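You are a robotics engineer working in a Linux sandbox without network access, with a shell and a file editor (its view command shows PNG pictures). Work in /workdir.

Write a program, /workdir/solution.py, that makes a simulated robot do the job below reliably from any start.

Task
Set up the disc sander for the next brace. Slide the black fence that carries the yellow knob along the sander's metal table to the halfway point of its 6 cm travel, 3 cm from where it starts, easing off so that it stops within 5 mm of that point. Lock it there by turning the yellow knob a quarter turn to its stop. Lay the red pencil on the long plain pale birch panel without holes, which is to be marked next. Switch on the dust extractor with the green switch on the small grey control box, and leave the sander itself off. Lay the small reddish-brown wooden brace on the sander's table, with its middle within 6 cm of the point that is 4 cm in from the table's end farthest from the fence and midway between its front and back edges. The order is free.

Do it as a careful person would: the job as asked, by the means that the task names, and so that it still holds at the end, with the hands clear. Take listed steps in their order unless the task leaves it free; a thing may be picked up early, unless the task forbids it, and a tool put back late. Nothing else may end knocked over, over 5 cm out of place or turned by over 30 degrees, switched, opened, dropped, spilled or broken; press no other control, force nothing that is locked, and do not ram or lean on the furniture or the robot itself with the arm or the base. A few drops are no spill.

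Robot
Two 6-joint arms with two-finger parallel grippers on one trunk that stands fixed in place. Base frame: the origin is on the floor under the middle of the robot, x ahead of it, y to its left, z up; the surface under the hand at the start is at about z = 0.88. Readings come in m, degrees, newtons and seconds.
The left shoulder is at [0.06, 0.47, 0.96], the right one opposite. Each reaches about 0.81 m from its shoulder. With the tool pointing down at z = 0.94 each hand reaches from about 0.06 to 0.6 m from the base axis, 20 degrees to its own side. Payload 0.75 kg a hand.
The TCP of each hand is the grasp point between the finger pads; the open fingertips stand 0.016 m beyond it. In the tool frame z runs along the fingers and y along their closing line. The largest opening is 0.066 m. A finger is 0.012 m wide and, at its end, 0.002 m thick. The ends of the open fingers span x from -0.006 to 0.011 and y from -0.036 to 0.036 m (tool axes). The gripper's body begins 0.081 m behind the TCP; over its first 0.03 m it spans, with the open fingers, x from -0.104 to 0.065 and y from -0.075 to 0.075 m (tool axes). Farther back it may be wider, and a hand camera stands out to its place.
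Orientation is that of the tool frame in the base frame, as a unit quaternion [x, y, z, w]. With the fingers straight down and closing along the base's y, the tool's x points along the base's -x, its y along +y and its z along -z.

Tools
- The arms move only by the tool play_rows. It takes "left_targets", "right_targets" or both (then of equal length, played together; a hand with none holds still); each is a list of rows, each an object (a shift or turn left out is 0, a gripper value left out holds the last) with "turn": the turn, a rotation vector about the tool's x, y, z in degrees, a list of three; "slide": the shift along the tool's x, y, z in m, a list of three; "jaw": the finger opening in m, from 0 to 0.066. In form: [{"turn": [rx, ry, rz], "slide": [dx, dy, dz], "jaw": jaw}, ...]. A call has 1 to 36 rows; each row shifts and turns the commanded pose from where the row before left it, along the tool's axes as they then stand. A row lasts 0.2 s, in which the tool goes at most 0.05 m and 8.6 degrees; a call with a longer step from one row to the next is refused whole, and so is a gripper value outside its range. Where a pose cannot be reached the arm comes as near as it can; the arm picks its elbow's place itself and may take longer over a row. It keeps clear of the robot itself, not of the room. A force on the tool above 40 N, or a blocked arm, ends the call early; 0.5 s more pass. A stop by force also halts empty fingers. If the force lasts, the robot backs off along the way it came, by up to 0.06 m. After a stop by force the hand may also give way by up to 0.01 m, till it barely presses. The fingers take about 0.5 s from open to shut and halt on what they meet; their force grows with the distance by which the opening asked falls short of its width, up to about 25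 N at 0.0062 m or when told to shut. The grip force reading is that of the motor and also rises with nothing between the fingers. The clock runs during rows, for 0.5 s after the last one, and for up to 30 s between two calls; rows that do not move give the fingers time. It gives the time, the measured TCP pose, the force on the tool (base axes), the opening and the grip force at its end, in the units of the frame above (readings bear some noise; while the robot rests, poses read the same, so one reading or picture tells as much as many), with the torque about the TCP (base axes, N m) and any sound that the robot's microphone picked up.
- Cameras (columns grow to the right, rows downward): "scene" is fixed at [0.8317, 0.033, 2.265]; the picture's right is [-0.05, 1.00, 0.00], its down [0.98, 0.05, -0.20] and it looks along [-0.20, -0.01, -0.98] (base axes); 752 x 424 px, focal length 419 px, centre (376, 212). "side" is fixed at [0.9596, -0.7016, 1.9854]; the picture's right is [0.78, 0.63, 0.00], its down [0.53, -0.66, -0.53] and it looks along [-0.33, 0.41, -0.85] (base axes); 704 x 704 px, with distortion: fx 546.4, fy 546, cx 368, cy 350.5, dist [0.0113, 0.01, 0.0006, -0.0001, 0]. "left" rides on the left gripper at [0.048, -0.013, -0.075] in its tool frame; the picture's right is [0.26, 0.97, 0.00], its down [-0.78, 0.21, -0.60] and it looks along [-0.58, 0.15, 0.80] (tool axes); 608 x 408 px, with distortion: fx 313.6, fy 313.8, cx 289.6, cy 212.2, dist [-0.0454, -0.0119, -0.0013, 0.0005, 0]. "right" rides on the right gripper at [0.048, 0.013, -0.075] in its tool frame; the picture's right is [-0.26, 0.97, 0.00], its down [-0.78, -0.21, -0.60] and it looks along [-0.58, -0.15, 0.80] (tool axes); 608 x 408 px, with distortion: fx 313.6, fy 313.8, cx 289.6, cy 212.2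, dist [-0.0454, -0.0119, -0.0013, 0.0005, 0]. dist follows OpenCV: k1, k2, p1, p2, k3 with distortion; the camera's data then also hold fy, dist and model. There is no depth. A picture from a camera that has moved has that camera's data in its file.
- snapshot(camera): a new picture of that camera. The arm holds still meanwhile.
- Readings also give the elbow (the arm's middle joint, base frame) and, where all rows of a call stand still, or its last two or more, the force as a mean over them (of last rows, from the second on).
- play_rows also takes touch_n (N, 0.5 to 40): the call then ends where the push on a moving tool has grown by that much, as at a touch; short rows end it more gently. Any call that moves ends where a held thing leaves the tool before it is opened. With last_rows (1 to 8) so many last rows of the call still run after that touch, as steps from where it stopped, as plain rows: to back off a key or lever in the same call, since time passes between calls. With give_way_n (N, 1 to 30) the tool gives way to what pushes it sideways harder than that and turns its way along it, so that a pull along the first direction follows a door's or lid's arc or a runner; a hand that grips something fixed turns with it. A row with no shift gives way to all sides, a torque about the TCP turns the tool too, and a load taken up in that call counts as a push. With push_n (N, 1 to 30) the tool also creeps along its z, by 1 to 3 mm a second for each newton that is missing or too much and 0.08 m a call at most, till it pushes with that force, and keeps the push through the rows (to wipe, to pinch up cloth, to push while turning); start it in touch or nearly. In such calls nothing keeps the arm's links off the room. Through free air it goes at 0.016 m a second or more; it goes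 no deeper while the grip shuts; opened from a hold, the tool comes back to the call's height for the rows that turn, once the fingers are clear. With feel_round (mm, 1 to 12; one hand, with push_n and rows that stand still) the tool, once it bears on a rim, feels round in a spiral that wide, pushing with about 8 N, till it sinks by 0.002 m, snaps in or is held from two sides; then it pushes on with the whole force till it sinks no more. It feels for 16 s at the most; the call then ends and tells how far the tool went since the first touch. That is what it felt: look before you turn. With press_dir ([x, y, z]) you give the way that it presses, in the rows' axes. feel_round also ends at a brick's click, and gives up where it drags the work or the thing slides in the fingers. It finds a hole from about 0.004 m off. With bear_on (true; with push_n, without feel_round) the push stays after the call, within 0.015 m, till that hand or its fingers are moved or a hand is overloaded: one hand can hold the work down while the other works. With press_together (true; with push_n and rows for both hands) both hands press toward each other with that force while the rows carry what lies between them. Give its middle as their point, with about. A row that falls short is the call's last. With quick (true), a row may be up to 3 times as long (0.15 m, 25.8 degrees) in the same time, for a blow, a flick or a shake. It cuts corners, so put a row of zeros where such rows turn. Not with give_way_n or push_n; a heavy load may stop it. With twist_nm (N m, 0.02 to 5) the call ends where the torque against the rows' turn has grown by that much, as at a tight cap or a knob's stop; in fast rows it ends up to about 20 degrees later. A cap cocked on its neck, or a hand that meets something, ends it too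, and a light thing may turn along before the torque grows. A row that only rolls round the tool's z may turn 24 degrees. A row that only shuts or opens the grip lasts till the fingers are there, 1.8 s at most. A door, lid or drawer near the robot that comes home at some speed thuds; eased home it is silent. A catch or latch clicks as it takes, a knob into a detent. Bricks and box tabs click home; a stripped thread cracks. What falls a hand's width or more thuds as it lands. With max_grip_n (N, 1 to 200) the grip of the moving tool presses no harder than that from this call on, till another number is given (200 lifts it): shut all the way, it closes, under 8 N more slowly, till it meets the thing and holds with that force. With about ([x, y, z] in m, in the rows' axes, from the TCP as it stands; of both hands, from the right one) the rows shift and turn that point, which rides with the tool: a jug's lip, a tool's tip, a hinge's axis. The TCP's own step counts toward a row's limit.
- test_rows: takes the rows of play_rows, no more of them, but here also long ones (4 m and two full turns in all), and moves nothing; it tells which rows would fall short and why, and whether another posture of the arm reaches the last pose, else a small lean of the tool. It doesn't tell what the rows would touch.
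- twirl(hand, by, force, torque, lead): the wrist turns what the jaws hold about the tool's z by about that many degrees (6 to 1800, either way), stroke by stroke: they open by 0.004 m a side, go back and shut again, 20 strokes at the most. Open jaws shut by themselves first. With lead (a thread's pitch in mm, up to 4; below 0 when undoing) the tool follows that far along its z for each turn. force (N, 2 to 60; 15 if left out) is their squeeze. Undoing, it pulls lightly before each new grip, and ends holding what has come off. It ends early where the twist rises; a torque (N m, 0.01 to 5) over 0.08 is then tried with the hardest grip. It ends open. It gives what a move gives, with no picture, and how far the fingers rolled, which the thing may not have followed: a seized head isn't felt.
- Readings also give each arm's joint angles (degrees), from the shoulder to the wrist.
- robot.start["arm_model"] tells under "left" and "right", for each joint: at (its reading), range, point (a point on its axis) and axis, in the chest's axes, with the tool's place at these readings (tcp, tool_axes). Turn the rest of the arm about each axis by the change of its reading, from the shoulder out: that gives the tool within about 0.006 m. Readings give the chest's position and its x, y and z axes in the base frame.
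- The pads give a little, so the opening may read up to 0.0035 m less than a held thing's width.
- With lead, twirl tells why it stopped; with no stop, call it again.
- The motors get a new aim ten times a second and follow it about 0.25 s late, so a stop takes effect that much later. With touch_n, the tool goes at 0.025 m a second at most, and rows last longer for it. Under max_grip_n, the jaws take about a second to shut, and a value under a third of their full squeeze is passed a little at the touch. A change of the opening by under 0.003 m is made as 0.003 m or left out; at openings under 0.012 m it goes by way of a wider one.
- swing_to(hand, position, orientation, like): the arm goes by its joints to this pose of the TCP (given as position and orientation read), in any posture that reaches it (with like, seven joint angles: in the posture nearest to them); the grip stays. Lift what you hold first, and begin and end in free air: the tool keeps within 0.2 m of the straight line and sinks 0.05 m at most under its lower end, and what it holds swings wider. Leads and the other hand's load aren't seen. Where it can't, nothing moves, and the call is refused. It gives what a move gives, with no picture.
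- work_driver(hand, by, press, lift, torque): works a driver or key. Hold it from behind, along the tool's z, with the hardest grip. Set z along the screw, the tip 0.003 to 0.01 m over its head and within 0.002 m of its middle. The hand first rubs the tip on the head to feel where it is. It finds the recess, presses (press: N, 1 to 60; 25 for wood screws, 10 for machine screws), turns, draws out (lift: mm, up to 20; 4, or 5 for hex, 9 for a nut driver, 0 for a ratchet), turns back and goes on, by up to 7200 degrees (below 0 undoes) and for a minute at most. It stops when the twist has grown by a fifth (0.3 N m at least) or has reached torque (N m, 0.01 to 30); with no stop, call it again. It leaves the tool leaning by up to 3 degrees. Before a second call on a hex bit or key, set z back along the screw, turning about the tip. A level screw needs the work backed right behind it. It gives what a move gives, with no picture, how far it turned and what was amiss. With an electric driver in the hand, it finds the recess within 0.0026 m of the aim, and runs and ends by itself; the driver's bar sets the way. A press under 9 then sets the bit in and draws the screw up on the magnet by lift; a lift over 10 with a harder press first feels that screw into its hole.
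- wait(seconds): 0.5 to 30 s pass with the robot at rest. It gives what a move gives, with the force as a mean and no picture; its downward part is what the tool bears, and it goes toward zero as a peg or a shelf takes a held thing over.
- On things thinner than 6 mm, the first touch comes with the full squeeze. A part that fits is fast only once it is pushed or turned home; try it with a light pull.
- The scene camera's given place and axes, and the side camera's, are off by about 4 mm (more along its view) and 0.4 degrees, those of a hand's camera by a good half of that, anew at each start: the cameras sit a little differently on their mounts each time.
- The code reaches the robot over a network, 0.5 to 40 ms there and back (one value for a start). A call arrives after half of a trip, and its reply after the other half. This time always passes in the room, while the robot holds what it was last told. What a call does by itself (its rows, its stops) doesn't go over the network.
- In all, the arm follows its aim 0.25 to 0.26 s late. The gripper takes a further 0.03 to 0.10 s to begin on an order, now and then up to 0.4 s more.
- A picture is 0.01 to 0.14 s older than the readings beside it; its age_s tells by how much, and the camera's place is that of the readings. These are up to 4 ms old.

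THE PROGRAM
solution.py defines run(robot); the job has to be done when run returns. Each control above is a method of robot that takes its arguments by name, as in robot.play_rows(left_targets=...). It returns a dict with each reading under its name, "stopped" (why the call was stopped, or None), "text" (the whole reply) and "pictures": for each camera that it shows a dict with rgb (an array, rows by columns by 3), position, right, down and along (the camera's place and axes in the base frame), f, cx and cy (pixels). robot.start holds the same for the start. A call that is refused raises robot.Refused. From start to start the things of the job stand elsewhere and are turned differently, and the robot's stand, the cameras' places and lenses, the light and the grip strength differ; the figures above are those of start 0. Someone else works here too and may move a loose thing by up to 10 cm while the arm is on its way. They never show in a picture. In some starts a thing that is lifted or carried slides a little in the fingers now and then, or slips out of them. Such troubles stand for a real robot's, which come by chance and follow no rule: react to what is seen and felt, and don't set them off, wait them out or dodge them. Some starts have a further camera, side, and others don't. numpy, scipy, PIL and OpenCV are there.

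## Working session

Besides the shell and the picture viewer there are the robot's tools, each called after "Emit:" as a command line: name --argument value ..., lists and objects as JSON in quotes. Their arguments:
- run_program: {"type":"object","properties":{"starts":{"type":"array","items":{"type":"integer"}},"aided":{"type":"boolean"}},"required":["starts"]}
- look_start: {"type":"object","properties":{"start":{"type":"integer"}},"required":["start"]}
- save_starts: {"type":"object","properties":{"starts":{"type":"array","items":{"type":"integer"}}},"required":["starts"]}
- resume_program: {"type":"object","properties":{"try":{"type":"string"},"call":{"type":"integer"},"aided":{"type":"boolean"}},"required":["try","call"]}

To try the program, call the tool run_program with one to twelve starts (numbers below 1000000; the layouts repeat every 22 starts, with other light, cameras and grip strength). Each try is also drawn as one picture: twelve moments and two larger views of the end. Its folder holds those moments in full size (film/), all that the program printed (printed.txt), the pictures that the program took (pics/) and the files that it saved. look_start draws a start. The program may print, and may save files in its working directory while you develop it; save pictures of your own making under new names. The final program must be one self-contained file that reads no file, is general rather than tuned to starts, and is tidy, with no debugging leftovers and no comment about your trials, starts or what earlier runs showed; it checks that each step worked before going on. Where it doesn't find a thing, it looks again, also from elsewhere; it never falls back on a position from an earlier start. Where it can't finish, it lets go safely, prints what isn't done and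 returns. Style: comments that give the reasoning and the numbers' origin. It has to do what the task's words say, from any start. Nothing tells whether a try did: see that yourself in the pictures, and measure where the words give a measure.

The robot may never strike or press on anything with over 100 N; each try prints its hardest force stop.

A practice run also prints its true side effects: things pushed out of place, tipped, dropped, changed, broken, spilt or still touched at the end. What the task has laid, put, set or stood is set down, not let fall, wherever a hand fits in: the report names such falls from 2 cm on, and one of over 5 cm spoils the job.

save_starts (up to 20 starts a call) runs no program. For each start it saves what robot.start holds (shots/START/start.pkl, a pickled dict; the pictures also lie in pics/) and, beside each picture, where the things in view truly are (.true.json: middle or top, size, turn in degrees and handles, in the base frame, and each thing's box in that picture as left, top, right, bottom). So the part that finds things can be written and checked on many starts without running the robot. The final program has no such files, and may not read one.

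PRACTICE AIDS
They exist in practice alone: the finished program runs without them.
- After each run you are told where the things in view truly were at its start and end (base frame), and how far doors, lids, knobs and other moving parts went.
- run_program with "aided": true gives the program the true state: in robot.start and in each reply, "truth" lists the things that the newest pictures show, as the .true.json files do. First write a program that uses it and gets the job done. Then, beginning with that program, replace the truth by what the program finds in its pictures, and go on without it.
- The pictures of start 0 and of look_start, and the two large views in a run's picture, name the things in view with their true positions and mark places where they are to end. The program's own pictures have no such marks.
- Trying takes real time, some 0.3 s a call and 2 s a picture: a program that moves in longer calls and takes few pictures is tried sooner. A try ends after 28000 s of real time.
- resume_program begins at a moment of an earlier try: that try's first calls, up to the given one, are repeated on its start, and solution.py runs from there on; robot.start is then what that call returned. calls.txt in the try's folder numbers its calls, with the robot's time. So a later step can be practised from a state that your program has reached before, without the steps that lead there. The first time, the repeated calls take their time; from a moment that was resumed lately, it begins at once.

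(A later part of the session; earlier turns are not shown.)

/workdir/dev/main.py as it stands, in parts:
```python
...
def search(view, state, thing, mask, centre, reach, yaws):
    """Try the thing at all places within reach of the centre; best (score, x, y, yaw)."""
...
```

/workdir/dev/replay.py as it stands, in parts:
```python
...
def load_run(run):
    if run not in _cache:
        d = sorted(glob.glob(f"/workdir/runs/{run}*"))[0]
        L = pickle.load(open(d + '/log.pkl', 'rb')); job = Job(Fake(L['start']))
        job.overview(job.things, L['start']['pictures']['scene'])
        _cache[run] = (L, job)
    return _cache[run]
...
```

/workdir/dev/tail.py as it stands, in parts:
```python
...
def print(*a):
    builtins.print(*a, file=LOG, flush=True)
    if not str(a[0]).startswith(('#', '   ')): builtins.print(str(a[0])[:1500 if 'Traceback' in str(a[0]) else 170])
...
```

Emit:
run_program --starts '[2,3,7,14,16,20]' --aided true

```text
start 2: the program ran to its end; ended at 172 s after 91 calls; force stops 0; side effects: none; picture: runs/013_start2/film.png
truly, at the start (base frame, m): sander fence middle [0.496, -0.002, 1.072], slid to 0.0 (shut 0.0, open 0.06); fence lock middle [0.483, -0.001, 1.098], turned to 0.0 degrees (shut 0.0, open 90.0); pencil middle [0.37, -0.371, 0.884], turned -102.0 degrees; birch back panel middle [0.816, -0.395, 0.884], turned -1.0 degrees; extractor switch middle [0.607, 0.22, 0.957], turned to -22.0 degrees (shut -22.0, open 22.0); hardwood brace middle [0.432, -0.346, 0.895], turned 100.0 degrees; sander table top [0.493, -0.115, 1.062], turned -90.0 degrees; tape measure middle [0.3, -0.55, 0.913], turned -90.0 degrees
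truly, at the end (base frame, m): sander fence middle [0.496, -0.031, 1.072], slid to 0.0294 (shut 0.0, open 0.06); fence lock middle [0.483, -0.03, 1.098], turned to 90.0 degrees (shut 0.0, open 90.0); pencil middle [0.579, -0.371, 0.893], turned -107.0 degrees; birch back panel middle [0.814, -0.394, 0.884], turned -2.0 degrees; extractor switch middle [0.593, 0.22, 0.957], turned to 22.0 degrees (shut -22.0, open 22.0); hardwood brace middle [0.474, -0.124, 1.077], turned 45.0 degrees; sander table top [0.492, -0.115, 1.062], turned -90.0 degrees; tape measure middle [0.3, -0.55, 0.913], turned -90.0 degrees
truly, parts that move: sander fence slides from 0 (shut) to 60 (open) mm: 0 at the start, 0 to 29.5 on the way, 29.4 at the end; fence lock turns from 0 (shut) to 90 (open) degrees: 0 at the start, 0 to 90 on the way, 90 at the end; extractor switch turns from -22 (shut) to 22 (open) degrees: -22 at the start, -22 to 22 on the way, 22 at the end; sander switch turns from -22 (shut) to 22 (open) degrees: -22 at the start, -22 to -22 on the way, -22 at the end; sanding disc turns from 0 (shut) to 360 (open) degrees: -0 at the start, -0 to -0 on the way, -0 at the end

start 3: the program ran to its end; ended at 285 s after 159 calls; force stops 1, the hardest at 56 N; side effects: blank was dropped, not set down; hardwood brace was let fall 17 cm into its place; picture: runs/013_start3/film.png
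truly, at the start (base frame, m): sander fence middle [0.496, -0.002, 1.072], slid to 0.0 (shut 0.0, open 0.06); fence lock middle [0.483, -0.001, 1.098], turned to 0.0 degrees (shut 0.0, open 90.0); pencil middle [0.331, -0.169, 0.884], turned 18.0 degrees; birch back panel middle [0.816, -0.395, 0.884], turned -1.0 degrees; hardwood brace middle [0.44, -0.426, 0.895], turned -6.0 degrees; sander table top [0.493, -0.115, 1.062], turned -90.0 degrees; tape measure middle [0.3, -0.55, 0.913], turned -90.0 degrees
truly, at the end (base frame, m): sander fence middle [0.496, -0.031, 1.072], slid to 0.0289 (shut 0.0, open 0.06); fence lock middle [0.483, -0.03, 1.098], turned to 90.0 degrees (shut 0.0, open 90.0); pencil middle [0.593, -0.394, 0.893], turned 73.0 degrees; birch back panel middle [0.832, -0.394, 0.884], turned -1.0 degrees; extractor switch middle [0.593, 0.22, 0.957], turned to 22.0 degrees (shut -22.0, open 22.0); hardwood brace middle [0.469, -0.326, 0.895], turned -124.0 degrees; sander table top [0.493, -0.115, 1.062], turned -90.0 degrees; tape measure middle [0.3, -0.55, 0.913], turned -90.0 degrees
truly, parts that move: sander fence slides from 0 (shut) to 60 (open) mm: 0 at the start, 0 to 30.1 on the way, 28.9 at the end; fence lock turns from 0 (shut) to 90 (open) degrees: 0 at the start, 0 to 90 on the way, 90 at the end; sander switch turns from -22 (shut) to 22 (open) degrees: -22 at the start, -22 to -22 on the way, -22 at the end; extractor switch turns from -22 (shut) to 22 (open) degrees: -22 at the start, -22 to 22 on the way, 22 at the end; sanding disc turns from 0 (shut) to 360 (open) degrees: -0 at the start, -0 to -0 on the way, -0 at the end
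Carrying the pencil: the right arm cannot go straight there
Carrying the pencil: the right arm was stopped: stopped in row 3 (right hand): the force on the tool passed its limit at 56 N (the readings are from after the stop); the 
Trying to lay the pencil on the birch panel: the pencil slipped out of the fingers
the right arm cannot go straight there

start 7: the program ran to its end; ended at 171 s after 87 calls; force stops 0; side effects: none; picture: runs/013_start7/film.png
truly, at the start (base frame, m): sander fence middle [0.496, -0.002, 1.072], slid to 0.0 (shut 0.0, open 0.06); fence lock middle [0.483, -0.001, 1.098], turned to 0.0 degrees (shut 0.0, open 90.0); pencil middle [0.301, -0.354, 0.884], turned -95.0 degrees; birch back panel middle [0.816, -0.395, 0.884], turned -1.0 degrees; extractor switch middle [0.607, 0.22, 0.957], turned to -22.0 degrees (shut -22.0, open 22.0); hardwood brace middle [0.43, -0.416, 0.895], turned 49.0 degrees; sander table top [0.493, -0.115, 1.062], turned -90.0 degrees; tape measure middle [0.3, -0.55, 0.913], turned -90.0 degrees
truly, at the end (base frame, m): sander fence middle [0.496, -0.031, 1.072], slid to 0.0295 (shut 0.0, open 0.06); fence lock middle [0.483, -0.03, 1.098], turned to 90.0 degrees (shut 0.0, open 90.0); pencil middle [0.578, -0.386, 0.893], turned -107.0 degrees; birch back panel middle [0.816, -0.395, 0.884], turned -1.0 degrees; extractor switch middle [0.593, 0.22, 0.957], turned to 22.0 degrees (shut -22.0, open 22.0); hardwood brace middle [0.476, -0.122, 1.077], turned 45.0 degrees; sander table top [0.492, -0.115, 1.062], turned -90.0 degrees; tape measure middle [0.3, -0.55, 0.913], turned -90.0 degrees
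truly, parts that move: sander fence slides from 0 (shut) to 60 (open) mm: 0 at the start, 0 to 30.7 on the way, 29.5 at the end; fence lock turns from 0 (shut) to 90 (open) degrees: 0 at the start, 0 to 90 on the way, 90 at the end; extractor switch turns from -22 (shut) to 22 (open) degrees: -22 at the start, -22 to 22 on the way, 22 at the end; sander switch turns from -22 (shut) to 22 (open) degrees: -22 at the start, -22 to -22 on the way, -22 at the end; sanding disc turns from 0 (shut) to 360 (open) degrees: -0 at the start, -0 to -0 on the way, -0 at the end

start 14: the program ran to its end; ended at 174 s after 89 calls; force stops 0; side effects: none; picture: runs/013_start14/film.png
truly, at the start (base frame, m): sander fence middle [0.496, 0.048, 1.072], slid to 0.0 (shut 0.0, open 0.06); fence lock middle [0.483, 0.049, 1.098], turned to 0.0 degrees (shut 0.0, open 90.0); pencil middle [0.33, -0.272, 0.884], turned -25.0 degrees; birch back panel middle [0.816, -0.345, 0.884], turned -1.0 degrees; extractor switch middle [0.607, 0.27, 0.957], turned to -22.0 degrees (shut -22.0, open 22.0); hardwood brace middle [0.461, -0.266, 0.895], turned 106.0 degrees; sander table top [0.493, -0.065, 1.062], turned -90.0 degrees; tape measure middle [0.3, -0.5, 0.913], turned -90.0 degrees
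truly, at the end (base frame, m): sander fence middle [0.496, 0.018, 1.072], slid to 0.0305 (shut 0.0, open 0.06); fence lock middle [0.483, 0.019, 1.098], turned to 90.0 degrees (shut 0.0, open 90.0); pencil middle [0.576, -0.336, 0.893], turned -77.0 degrees; birch back panel middle [0.815, -0.345, 0.884], turned -1.0 degrees; extractor switch middle [0.593, 0.27, 0.957], turned to 22.0 degrees (shut -22.0, open 22.0); hardwood brace middle [0.49, -0.079, 1.077], turned 61.0 degrees; sander table top [0.493, -0.065, 1.062], turned -90.0 degrees; tape measure middle [0.3, -0.5, 0.913], turned -90.0 degrees
truly, parts that move: sander fence slides from 0 (shut) to 60 (open) mm: 0 at the start, 0 to 33.1 on the way, 30.5 at the end; fence lock turns from 0 (shut) to 90 (open) degrees: 0 at the start, 0 to 90 on the way, 90 at the end; extractor switch turns from -22 (shut) to 22 (open) degrees: -22 at the start, -22 to 22 on the way, 22 at the end; sander switch turns from -22 (shut) to 22 (open) degrees: -22 at the start, -22 to -22 on the way, -22 at the end; sanding disc turns from 0 (shut) to 360 (open) degrees: -0 at the start, -0 to -0 on the way, -0 at the end

start 16: the program ran to its end; ended at 176 s after 89 calls; force stops 0; side effects: none; picture: runs/013_start16/film.png
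truly, at the start (base frame, m): sander fence middle [0.496, -0.002, 1.072], slid to 0.0 (shut 0.0, open 0.06); fence lock middle [0.483, -0.001, 1.098], turned to 0.0 degrees (shut 0.0, open 90.0); pencil middle [0.347, -0.367, 0.884], turned -77.0 degrees; birch back panel middle [0.816, -0.395, 0.884], turned -1.0 degrees; extractor switch middle [0.607, 0.22, 0.957], turned to -22.0 degrees (shut -22.0, open 22.0); hardwood brace middle [0.447, -0.341, 0.895], turned -55.0 degrees; sander table top [0.493, -0.115, 1.062], turned -90.0 degrees; tape measure middle [0.3, -0.55, 0.913], turned -90.0 degrees
truly, at the end (base frame, m): sander fence middle [0.496, -0.03, 1.072], slid to 0.0285 (shut 0.0, open 0.06); fence lock middle [0.483, -0.029, 1.098], turned to 90.0 degrees (shut 0.0, open 90.0); pencil middle [0.576, -0.385, 0.893], turned -76.0 degrees; birch back panel middle [0.816, -0.395, 0.884], turned -1.0 degrees; extractor switch middle [0.593, 0.22, 0.957], turned to 22.0 degrees (shut -22.0, open 22.0); hardwood brace middle [0.476, -0.124, 1.077], turned 45.0 degrees; sander table top [0.492, -0.115, 1.062], turned -90.0 degrees; tape measure middle [0.3, -0.55, 0.913], turned -90.0 degrees
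truly, parts that move: sander fence slides from 0 (shut) to 60 (open) mm: 0 at the start, 0 to 29.9 on the way, 28.5 at the end; fence lock turns from 0 (shut) to 90 (open) degrees: 0 at the start, 0 to 90 on the way, 90 at the end; extractor switch turns from -22 (shut) to 22 (open) degrees: -22 at the start, -22 to 22 on the way, 22 at the end; sander switch turns from -22 (shut) to 22 (open) degrees: -22 at the start, -22 to -22 on the way, -22 at the end; sanding disc turns from 0 (shut) to 360 (open) degrees: -0 at the start, -0 to -0 on the way, -0 at the end

start 20: the program ran to its end; ended at 169 s after 85 calls; force stops 0; side effects: none; picture: runs/013_start20/film.png
truly, at the start (base frame, m): sander fence middle [0.496, 0.098, 1.072], slid to 0.0 (shut 0.0, open 0.06); fence lock middle [0.483, 0.099, 1.098], turned to 0.0 degrees (shut 0.0, open 90.0); pencil middle [0.378, -0.321, 0.884], turned -82.0 degrees; birch back panel middle [0.816, -0.295, 0.884], turned -1.0 degrees; extractor switch middle [0.607, 0.32, 0.957], turned to -22.0 degrees (shut -22.0, open 22.0); hardwood brace middle [0.441, -0.282, 0.895], turned -91.0 degrees; sander table top [0.493, -0.015, 1.062], turned -90.0 degrees; tape measure middle [0.3, -0.45, 0.913], turned -90.0 degrees
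truly, at the end (base frame, m): sander fence middle [0.496, 0.066, 1.072], slid to 0.032 (shut 0.0, open 0.06); fence lock middle [0.483, 0.067, 1.098], turned to 90.0 degrees (shut 0.0, open 90.0); pencil middle [0.577, -0.284, 0.893], turned -77.0 degrees; birch back panel middle [0.816, -0.295, 0.884], turned -1.0 degrees; extractor switch middle [0.593, 0.32, 0.957], turned to 21.3 degrees (shut -22.0, open 22.0); hardwood brace middle [0.489, -0.023, 1.077], turned -119.0 degrees; sander table top [0.493, -0.015, 1.062], turned -90.0 degrees; tape measure middle [0.3, -0.45, 0.913], turned -90.0 degrees
truly, parts that move: sander fence slides from 0 (shut) to 60 (open) mm: 0 at the start, 0 to 32.1 on the way, 32 at the end; fence lock turns from 0 (shut) to 90 (open) degrees: 0 at the start, 0 to 90 on the way, 90 at the end; extractor switch turns from -22 (shut) to 22 (open) degrees: -22 at the start, -22 to 21.3 on the way, 21.3 at the end; sander switch turns from -22 (shut) to 22 (open) degrees: -22 at the start, -22 to -22 on the way, -22 at the end; sanding disc turns from 0 (shut) to 360 (open) degrees: -0 at the start, -0 to -0 on the way, -0 at the end
```

```bash
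cd /workdir/dev; awk '/ bra ok/{n++} n>=3' ../runs/013_start3/log.txt | cut -c1-185 | head -48
```

```text
#16 r bra ok q [0.67 0.79 0.79 0.81] sup [0.81] u 1.1 [ 461.1 -148.5 1077. ] [52.8] d [ 33.2 -11.4 -13.4]  true [0.462, -0.157, 1.077] 52.0
   163.1 r swing<travel n12 at [ 335.6 -475.6 1150.1] lag [-2.8  4.7 -2.3  0.1 -5.  -7.5] F [13.  1.  9.] gap 0.0661 
   169.0 r swing<travel n16 at [ 576.6 -414.3 1050.8] lag [ -0.1   5.6 -10.   -0.6   0.7  -4.3] F [-21.  -6.  -8.] gap 0.0661 
#17 r pan ok q [0.86 0.86 0.86] sup [0.88] u 2.2 [ 587.9 -383.2  888.9] [-1.2] d [ -3.8 -29.3   1.1] 
   173.2 r swing<travel n12 at [ 318.4 -425.7 1149.2] lag [-3.3  3.1 -0.6 -1.1 -5.1 -7.8] F [13.  3. 10.] gap 0.0661 
   177.0 r swing<travel n11 at [ 347.4 -180.8 1012.7] lag [-2.4 -1.5  3.  -1.7 -4.5 -5.4] F [2. 3. 8.] gap 0.0661 
#18 r pen ok q [0.79 0.88 0.88 0.9 ] sup [0.9] u 0.6 [ 327.3 -162.7  883.8] [19.4] d [27.9 -4.1 10.8]  true [0.331, -0.169, 0.884] 18.0
   179.6 r swing<travel n4 at [ 337.4 -186.1  923.6] lag [-2.  -0.4  2.  -3.5 -3.5 -5.1] F [-11. -10.  -2.] gap 0.0661 
#19 r pen ok q [0.88 0.88 0.88 0.89] sup [0.89] u 0.4 [ 327.6 -162.   883.9] [19.] d [-0.9 -0.3 -0.9]  true [0.331, -0.169, 0.884] 18.0
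   182.6 r move<lower n6 at [ 343.9 -179.5  904.6] lag [-2.4 -0.1  1.6 -3.3 -3.1 -5.3] F [-12. -12.  -2.] gap 0.0281 
   183.6 r settle<move n2 at [ 336.  -172.6  906.2] lag [-2.2 -0.1  2.4 -3.7 -3.5 -5. ] F [ -9. -11.  -3.] gap 0.0281 
   184.6 r settle<move n2 at [ 329.2 -165.1  909.2] lag [-2.4 -0.2  2.8 -3.4 -3.8 -5.2] F [ -7. -10.  -3.] gap 0.0281 
   185.5 r settle<move n2 at [ 325.4 -162.3  912. ] lag [-2.2 -0.1  2.7 -3.5 -3.7 -5.3] F [ -8. -10.  -4.] gap 0.0281 
   187.5 r move<lower n7 at [ 344.5 -169.   897.9] lag [-1.7 -0.8  0.  -2.8 -2.7 -5.3] F [-2.  4. 21.] gap 0.0281 
   188.3 r lower<pick n1 at [ 350.4 -170.7  897.9] lag [-1.1 -0.4  0.3 -1.6 -2.1 -5.4] F [-9.  3. 20.] gap 0.0284 
   189.2 r grip<pick n1 at [ 355.2 -172.   898.1] lag [-1.5 -0.4  0.3 -2.  -2.9 -5.4] F [-6.  3. 13.] gap 0.0055 
   191.1 r move<carry n6 at [ 367.5 -190.5  920.5] lag [-2.3  2.   1.7 -2.3 -4.  -5.8] F [ -1.   1. -10.] gap 0.0055  held [-21.   8.   9.]
   193.1 r swing<travel n4 at [ 377.4 -195.8  953.9] lag [-1.1  2.4  2.  -1.5 -3.8 -5.9] F [ -6.   1. -11.] gap 0.0055  held [-18.   9.  -1.]
   194.1 r swing<travel n21 at [ 378.4 -196.4  954.9] lag [ 33.5 -27.3  41.   -6.8 -21.3 -78.9] F [-9. -0.  0.] gap 0.0055  held [-17.   9.  -2.]
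Carrying the pencil: the right arm cannot go straight there
   194.9 r grip<carry n1 at [ 378.6 -196.4  955.1] lag [ 33.4 -27.3  41.   -6.7 -21.3 -79.3] F [-13.  -3.  -1.] gap 0.0055 
   196.2 r swing<travel n15 at [ 379.1 -196.1  955.2] lag [  0.1  29.8   7.6  -8.3 -45.7  -0.2] F [-2.  6.  5.] gap 0.0055  held [-17.   9.  -2.]
   197.3 r swing<travel n21 at [ 411.6 -176.5  937.6] lag [ 33.  -20.8  35.4  -8.5 -24.5 -77.7] F [4. 5. 6.] gap 0.0 stopped in row 3 (right hand): the force on the tool passed its limi
Carrying the pencil: the right arm was stopped: stopped in row 3 (right hand): the force on the tool passed its limit at 56 N (the readings are from after the stop); the commanded pose 
   198.1 r grip<carry n1 at [ 411.5 -176.5  937.5] lag [ 0.1 -0.1  0.1 -0.2 -0.1  0.1] F [4. 5. 6.] gap 0.0 
Trying to lay the pencil on the birch panel: the pencil slipped out of the fingers
   199.0 r grip<let_go n1 at [ 403.8 -168.2  937.2] lag [ 1.1 -0.   0.1  0.9  0.  -0.3] F [-4.  6.  4.] gap 0.0229 
the right arm cannot go straight there
   209.6 r swing<travel n31 at [ 292.5 -466.6 1155.2] lag [-1.1  0.7  1.   0.9 -0.7 -1.4] F [ 4.  1. -5.] gap 0.0661 
   217.3 r swing<travel n19 at [ 606.2 -420.4 1002.6] lag [-0.4 -0.  -0.1  0.7  0.3 -0.6] F [-32.  -1. -10.] gap 0.0661 
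#20 r pan ok q [0.85 0.85 0.85] sup [0.85] u 0.5 [ 584.2 -383.9  889. ] [-1.1] d [ 1.   0.6 -0. ] 
   220.1 r swing<travel n6 at [ 546.9 -425.9 1117.7] lag [-0.2  1.8  1.1  0.6 -0.8 -0.6] F [ -2.  -0. -11.] gap 0.0661 
   223.3 r swing<travel n13 at [ 376.1 -226.8 1018. ] lag [-0.4  0.9 -0.   0.5 -0.3 -1. ] F [15.  9.  5.] gap 0.0661 
#21 r pen ok q [0.67 0.77 0.77 0.78] sup [0.78] u 0.3 [ 368.7 -230.4  883.9] [49.4] d [21.7 -2.3  6.3]  true [0.375, -0.234, 0.884] 49.0
   227.5 r swing<travel n9 at [ 242.3 -334.5 1156.2] lag [-0.3 -0.1  1.4  0.2 -1.  -0.8] F [ -1.   1. -10.] gap 0.0661 
   230.2 r swing<travel n11 at [ 361.9 -237.4  935.3] lag [-0.1 -0.7 -0.4  0.1  0.  -0.6] F [2. 2. 7.] gap 0.0661 
#22 r pen ok q [0.51 0.51 0.51 0.83] sup [0.83] u 0.7 [ 338.  -285.4  884. ] [50.3] d [-61.9  11.8  -0.8]  true [0.344, -0.29, 0.884] 49.0
   235.3 r swing<travel n11 at [ 240.4 -332.8 1156.4] lag [ 0.1  0.2  1.1 -0.3 -0.7 -0. ] F [  0.   1. -10.] gap 0.0661 
   237.5 r swing<travel n8 at [ 372.6 -244.8 1037.4] lag [-0.4 -1.   1.   0.4 -0.1 -0.4] F [-13. -10.  -6.] gap 0.0661 
#23 r pen ok q [0.57 0.57 0.57 0.76] sup [0.76] u 0.3 [ 325.2 -311.5  883.9] [50.2] d [-28.2   6.4   0.6]  true [0.331, -0.314, 0.884] 50.0
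   249.0 r swing<travel n33 at [ 292.3 -355.4 1004.4] lag [-0.4  0.5  0.1  0.4 -0.7 -0.9] F [10.  6.  3.] gap 0.0661 
#24 r pen ok q [0.86 0.86 0.86 0.86] sup [0.86] u 0.3 [ 325.3 -311.   883.9] [50.] d [-0.7  1.2  0.1]  true [0.331, -0.314, 0.884] 50.0
   251.8 r swing<travel n5 at [ 323.3 -313.8  933.7] lag [-0.6 -1.3  0.5  0.3 -1.  -0.7] F [2. 1. 7.] gap 0.0661 
#25 r pen ok q [0.81 0.81 0.81 0.83] sup [0.84] u 1.5 [ 325.3 -310.8  883.8] [50.] d [-1.4 -0.4  0.5]  true [0.331, -0.314, 0.884] 50.0
   254.7 r move<lower n5 at [ 328.4 -309.5  913.7] lag [-0.4 -0.9  0.7  0.2 -0.2 -0.5] F [-10.  -8.  -0.] gap 0.0281 
   256.9 r move<lower n8 at [ 330.5 -306.   899. ] lag [-0.4 -1.  -0.3  0.2 -0.3 -0.7] F [ 2. -0. 11.] gap 0.0281 
   258.4 r nudge<lower n5 at [ 330.7 -306.1  898.7] lag [-0.3 -1.4 -0.5  0.1  0.2 -0.6] F [-2. -2. 20.] gap 0.0281 
   259.2 r lower<pick n1 at [ 330.6 -306.1  898.8] lag [-0.1 -0.5 -0.1  0.   0.1 -0.2] F [-3. -2.  9.] gap 0.0281 
```

View /workdir/runs/013_start3/film.png

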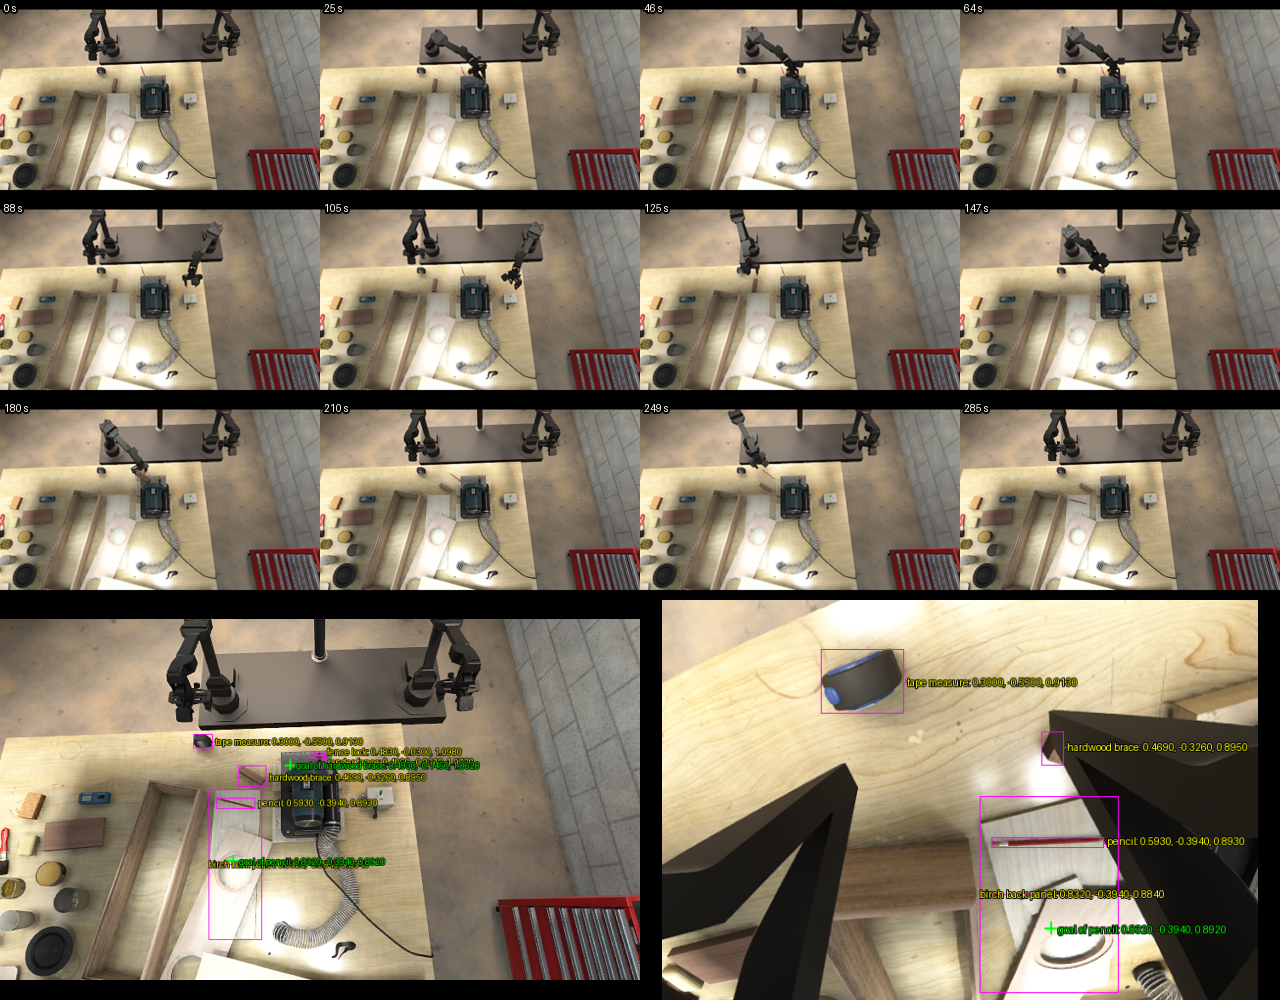

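```bash
cd /workdir/dev; awk '/ bra ok/{n++} n>=1 && n<3' ../runs/013_start3/log.txt | cut -c1-175 | head -30; head -c 600 ../runs/013_start3/calls.txt; echo; grep -n "" ../runs/013_start3/calls.txt | sed -n '78,95p' | cut -c1-200
```

```text
#14 r bra ok q [0.79 0.79 0.79 0.79] sup [0.8] u 0.6 [ 438.5 -424.9  895.1] [-5.2] d [-3.7 -3.8  0.5]  true [0.44, -0.426, 0.895] -6.0
   127.7 r swing<travel n4 at [ 466.5 -428.6  942.6] lag [-2.   4.4 -4.6  2.2 -2.9 -7.8] F [-14.  -3.  -1.] gap 0.0655 
#15 r bra ok q [0.79 0.   0.   0.13] sup [0.8] u 0.7 [ 437.9 -425.   895.1] [-5.3] d [ 0.3 -0.7  0.7]  true [0.44, -0.426, 0.895] -6.0
   130.8 r move<lower n7 at [ 479.  -429.7  927.9] lag [-2.5  5.6 -6.1  2.6 -2.7 -8.7] F [9. 1. 4.] gap 0.0516 
   131.8 r settle<move n2 at [ 468.8 -424.7  919.7] lag [-2.6  6.5 -5.8  1.6 -3.3 -8. ] F [16.  2. -3.] gap 0.0516 
   132.7 r settle<move n2 at [ 458.5 -422.2  919.6] lag [-2.7  6.2 -5.3  1.7 -3.7 -8.1] F [16.  2. -3.] gap 0.0516 
   133.7 r settle<move n2 at [ 450.4 -424.2  919.2] lag [-2.9  6.2 -5.2  2.  -3.9 -8.5] F [16.  2. -3.] gap 0.0516 
   134.6 r settle<move n2 at [ 442.9 -426.8  919.3] lag [-2.9  6.4 -5.4  1.3 -3.7 -7.6] F [16.  1. -2.] gap 0.0516 
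   136.4 r move<lower n6 at [ 480.1 -429.9  909.8] lag [-2.5  4.6 -6.5  2.7 -2.3 -8.8] F [ 3. -0.  7.] gap 0.0516 
   137.7 r nudge<lower n4 at [ 479.9 -429.8  906.6] lag [-2.6  4.7 -6.5  3.  -2.2 -9.1] F [ 3. -1.  7.] gap 0.0516 
   139.2 r grip<pick n1 at [ 479.9 -429.6  905.7] lag [-2.4  4.7 -6.4  2.6 -2.5 -8.5] F [-2. -2.  4.] gap 0.029 
   141.2 r move<carry n6 at [ 506.8 -429.5  935.1] lag [-1.5  6.7 -5.2  3.  -2.5 -7.9] F [  1.   1. -11.] gap 0.029  held [41. -1. -6.]
   143.4 r swing<travel n7 at [ 536.8 -424.7 1051.4] lag [-0.9  6.  -4.3  2.6 -2.4 -6.4] F [ -0.   0. -11.] gap 0.029  held [41. -1. -6.]
   147.3 r swing<travel n17 at [ 440.8 -155.4 1168.1] lag [-0.6 -1.8  4.2 -0.4 -3.8 -5.5] F [-19. -16. -19.] gap 0.029  held [43. -3. -3.]
   148.7 r swing<travel n4 at [ 471.5 -127.9 1118.4] lag [-0.2 -1.4  3.6 -1.  -3.2 -5.5] F [-20. -17. -14.] gap 0.029  held [44. -3. -3.]
   150.1 r move<lower n4 at [ 479.8 -122.  1101.8] lag [-0.3 -0.6  1.8 -1.  -2.4 -5.6] F [-20. -17. -14.] gap 0.029  held [43. -3. -3.]
   151.0 r settle<move n2 at [ 476.5 -120.7 1103.5] lag [-0.4 -0.5  2.2 -1.  -2.9 -5.3] F [-20. -17. -16.] gap 0.029  held [43. -3. -3.]
   152.0 r settle<move n2 at [ 475.  -121.3 1103.7] lag [-0.4 -0.4  2.3 -1.  -3.2 -5.8] F [-4. -4. -4.] gap 0.029  held [44. -3. -3.]
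   154.0 r move<lower n7 at [ 480.8 -123.8 1091.5] lag [-0.5  1.2  0.8 -0.5 -2.4 -5.6] F [21. 16. 14.] gap 0.029  held [44. -3. -3.]
   154.7 r lower<carry n1 at [ 484.1 -121.6 1089.4] lag [-0.2  0.3  1.  -0.3 -2.6 -4.8] F [13. 12. 12.] gap 0.029  held [43. -3. -5.]
   155.7 r grip<carry n1 at [ 485.4 -123.7 1087.2] lag [-0.3  0.3  1.4 -0.6 -2.8 -5.2] F [13. 11. 10.] gap 0.0461 
   157.5 r move<carry n6 at [ 484.3 -129.2 1119.6] lag [-0.4 -1.   2.5 -0.  -3.2 -5.2] F [-22. -16. -16.] gap 0.0461 
   159.0 r swing<travel n5 at [ 418.6 -190.8 1157.1] lag [-0.9  0.8  1.9 -0.4 -3.3 -6.1] F [17. 13. 11.] gap 0.0661 
1 10.7 s play_rows
2 10.7 s snapshot
3 13.7 s play_rows
4 13.7 s snapshot
5 18.6 s play_rows
6 18.6 s snapshot
7 20.7 s play_rows
8 20.7 s snapshot
9 23.0 s play_rows
10 25.0 s play_rows
11 25.9 s play_rows
12 26.9 s play_rows
13 27.9 s play_rows
14 28.8 s play_rows
15 29.8 s play_rows
16 29.8 s snapshot
17 33.7 s play_rows
18 33.7 s snapshot
19 35.4 s play_rows
20 35.4 s snapshot
21 36.7 s play_rows
22 36.8 s snapshot
23 39.7 s play_rows
24 39.7 s snapshot
25 43.8 s play_rows
26 43.9 s snapshot
27 45.5 s play_rows
28 45.6 s snapshot
29 46.9 s play_rows
30 48.4 s play_rows
31 50.2 s play_rows

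78:78 127.7 s snapshot
79:79 130.8 s play_rows
80:80 131.8 s play_rows
81:81 132.7 s play_rows
82:82 133.7 s play_rows
83:83 134.6 s play_rows
84:84 136.4 s play_rows
85:85 137.7 s play_rows
86:86 139.2 s play_rows
87:87 141.2 s play_rows
88:88 143.4 s play_rows
89:89 147.3 s play_rows
90:90 148.7 s play_rows
91:91 150.1 s play_rows
92:92 151.0 s play_rows
93:93 152.0 s play_rows
94:94 154.0 s play_rows
95:95 154.7 s play_rows
```

```bash
cd /workdir/dev; grep -n -B12 -m1 '^#14' ../runs/013_start3/log.txt | cut -c1-175; for r in 013_start2 013_start7 013_start14 013_start16 013_start20 010_start9 010_start2 010_start3 010_start7; do python - <<EOF
import re,numpy as np
L=[l for l in open('/workdir/runs/$r/log.txt') if 'lag [' in l]
m=np.array([np.abs(np.array(re.search(r'lag \[(.*?)\]',l).group(1).split(),float)) for l in L]); print('$r',m.max(0), np.median(m,0))
EOF
done; python - <<'EOF'
from replay import *
L,job=load_run('013_start3'); print(L['start']['text'][:1500]); print(job.arms[1].chain.range, job.arms[1].chain.span)
EOF
```

```text
64-   98.3 l switch_on<run n10 at [580.4 220.9 974.3] lag [-0.1  2.5 -0.8 -0.2  0.5 -0.1] F [ 23. -13.   3.] gap 0.0107  heard: click
65-   99.3 l grip<let_go n1 at [579.4 221.  973.4] lag [-0.1  2.4 -0.4 -0.1  0.3 -0.1] F [ 23. -14.   2.] gap 0.0296 
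66-   100.9 l move<let_go n5 at [ 562.4  221.  1006.1] lag [ 0.1  2.3  0.7 -0.5 -0.2  0.3] F [ 1.  2. -9.] gap 0.0296 
67-   104.7 l swing<travel n13 at [ 523.   236.9 1034. ] lag [-0.   2.2 -0.7 -0.2  0.6  0.3] F [ 21. -13.   4.] gap 0.0655 
68-#11 l con ok q [0.76 0.76 0.76] sup [0.75 0.83] u 1.2 [588.4 220.2 939.7] [  0.1 -12. ] d [ 0.6 -1.5  0.6]  true 22.0
69-   109.1 l swing<travel n13 at [ 530.5  221.6 1035.3] lag [-0.1  0.1  0.2 -0.1  0.2 -0.1] F [-16.  11.  -6.] gap 0.0655 
70-#12 l con ok q [0.74 0.73 0.73] sup [0.71 0.83] u 1.1 [587.9 220.5 939.7] [ -0.1 -11.9] d [ 0.5 -0.2  0.2]  true 22.0
71-   113.8 l swing<travel n14 at [ 299.3  466.5 1174.8] lag [-0.2  1.1 -0.5 -0.  -0.2 -0.1] F [13. -1. 10.] gap 0.0655 
72-   115.0 r swing<travel n3 at [ 332.2 -481.3 1149.4] lag [-3.2  4.4 -2.  -0.1 -5.  -7.5] F [13. -2. 10.] gap 0.0655 
73-   119.7 r swing<travel n13 at [ 405.5 -160.7 1189. ] lag [-1.6 -1.7  3.9  1.3 -3.  -6.7] F [-12. -11. -12.] gap 0.0655 
74-#13 r san ok q [0.79 0.79 0.79] sup [0.77 0.87 0.79] u 1.1 [ 481.2    2.3 1100. ] [ 0.7 28.4 93.4] d [-0.8  2.7  1.3]  true 0.0289 true 90.0
75-   124.9 r swing<travel n12 at [ 379.6 -422.1  984. ] lag [-4.8  5.7 -2.6  2.  -6.3 -9.7] F [14.  4.  3.] gap 0.0655 
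76:#14 r bra ok q [0.79 0.79 0.79 0.79] sup [0.8] u 0.6 [ 438.5 -424.9  895.1] [-5.2] d [-3.7 -3.8  0.5]  true [0.44, -0.426, 0.895] -6.0
013_start2 [0.8 2.8 1.3 1.2 1.  1.1] [0.2 0.5 0.4 0.4 0.3 0.3]
013_start7 [0.6 2.8 1.8 1.1 2.1 1.4] [0.2 0.7 0.3 0.4 0.5 0.2]
013_start14 [0.5 2.6 1.4 0.9 1.4 2. ] [0.2  0.5  0.45 0.4  0.4  0.2 ]
013_start16 [0.5 2.6 1.2 1.1 2.2 1.1] [0.1 0.5 0.4 0.4 0.4 0.2]
013_start20 [0.5 3.  1.6 1.1 1.5 2.1] [0.2 0.4 0.4 0.4 0.5 0.3]
010_start9 [30.1 11.8 70.   1.5 57.1  7. ] [0.3 0.6 0.5 0.5 0.4 0.3]
010_start2 [1.1 3.  2.2 1.4 2.2 2.3] [0.2 0.3 0.4 0.4 0.5 0.2]
010_start3 [ 2.1  3.6  2.5  2.   2.6 41.3] [0.2 0.7 0.6 0.6 0.6 0.3]
010_start7 [1.1 3.1 1.6 1.3 1.6 1.9] [0.2 0.5 0.3 0.4 0.3 0.2]
clock: 0.0
left_position: [0.3003, 0.47, 1.158]
left_orientation: [0.0, 1.0, 0.0, -0.003]
left_force: [0.2, -0.6, -0.2]
left_wrist_torque: [-0.02, 0.03, 0.01]
left_finger_gap: 0.0661
left_grip_force: 0.1
left_joint angles: [0.0, -19.3, 0.0, 90.8, 0.0, 108.9, 0.0]
left_elbow: [0.017, 0.47, 1.263]
right_position: [0.3004, -0.4705, 1.1581]
right_orientation: [-0.001, 1.0, -0.001, -0.003]
right_force: [0.0, 1.0, 0.2]
right_wrist_torque: [-0.01, 0.01, 0.02]
right_finger_gap: 0.0661
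right_grip_force: 0.0
right_joint angles: [0.0, -19.3, 0.0, 90.8, -0.2, 108.9, -0.2]
right_elbow: [0.0171, -0.47, 1.2628]
chest position: [0.0, -0.0, 0.96]
chest axes: [[1.0, 0.0, 0.0], [0.0, 1.0, 0.0], [0.0, 0.0, 1.0]]
[[-175.  175.]
 [-104.   70.]
 [   2.  178.]
 [-175.  175.]
 [-105.  126.]
 [-175.  175.]] 0.6058686987848976
```

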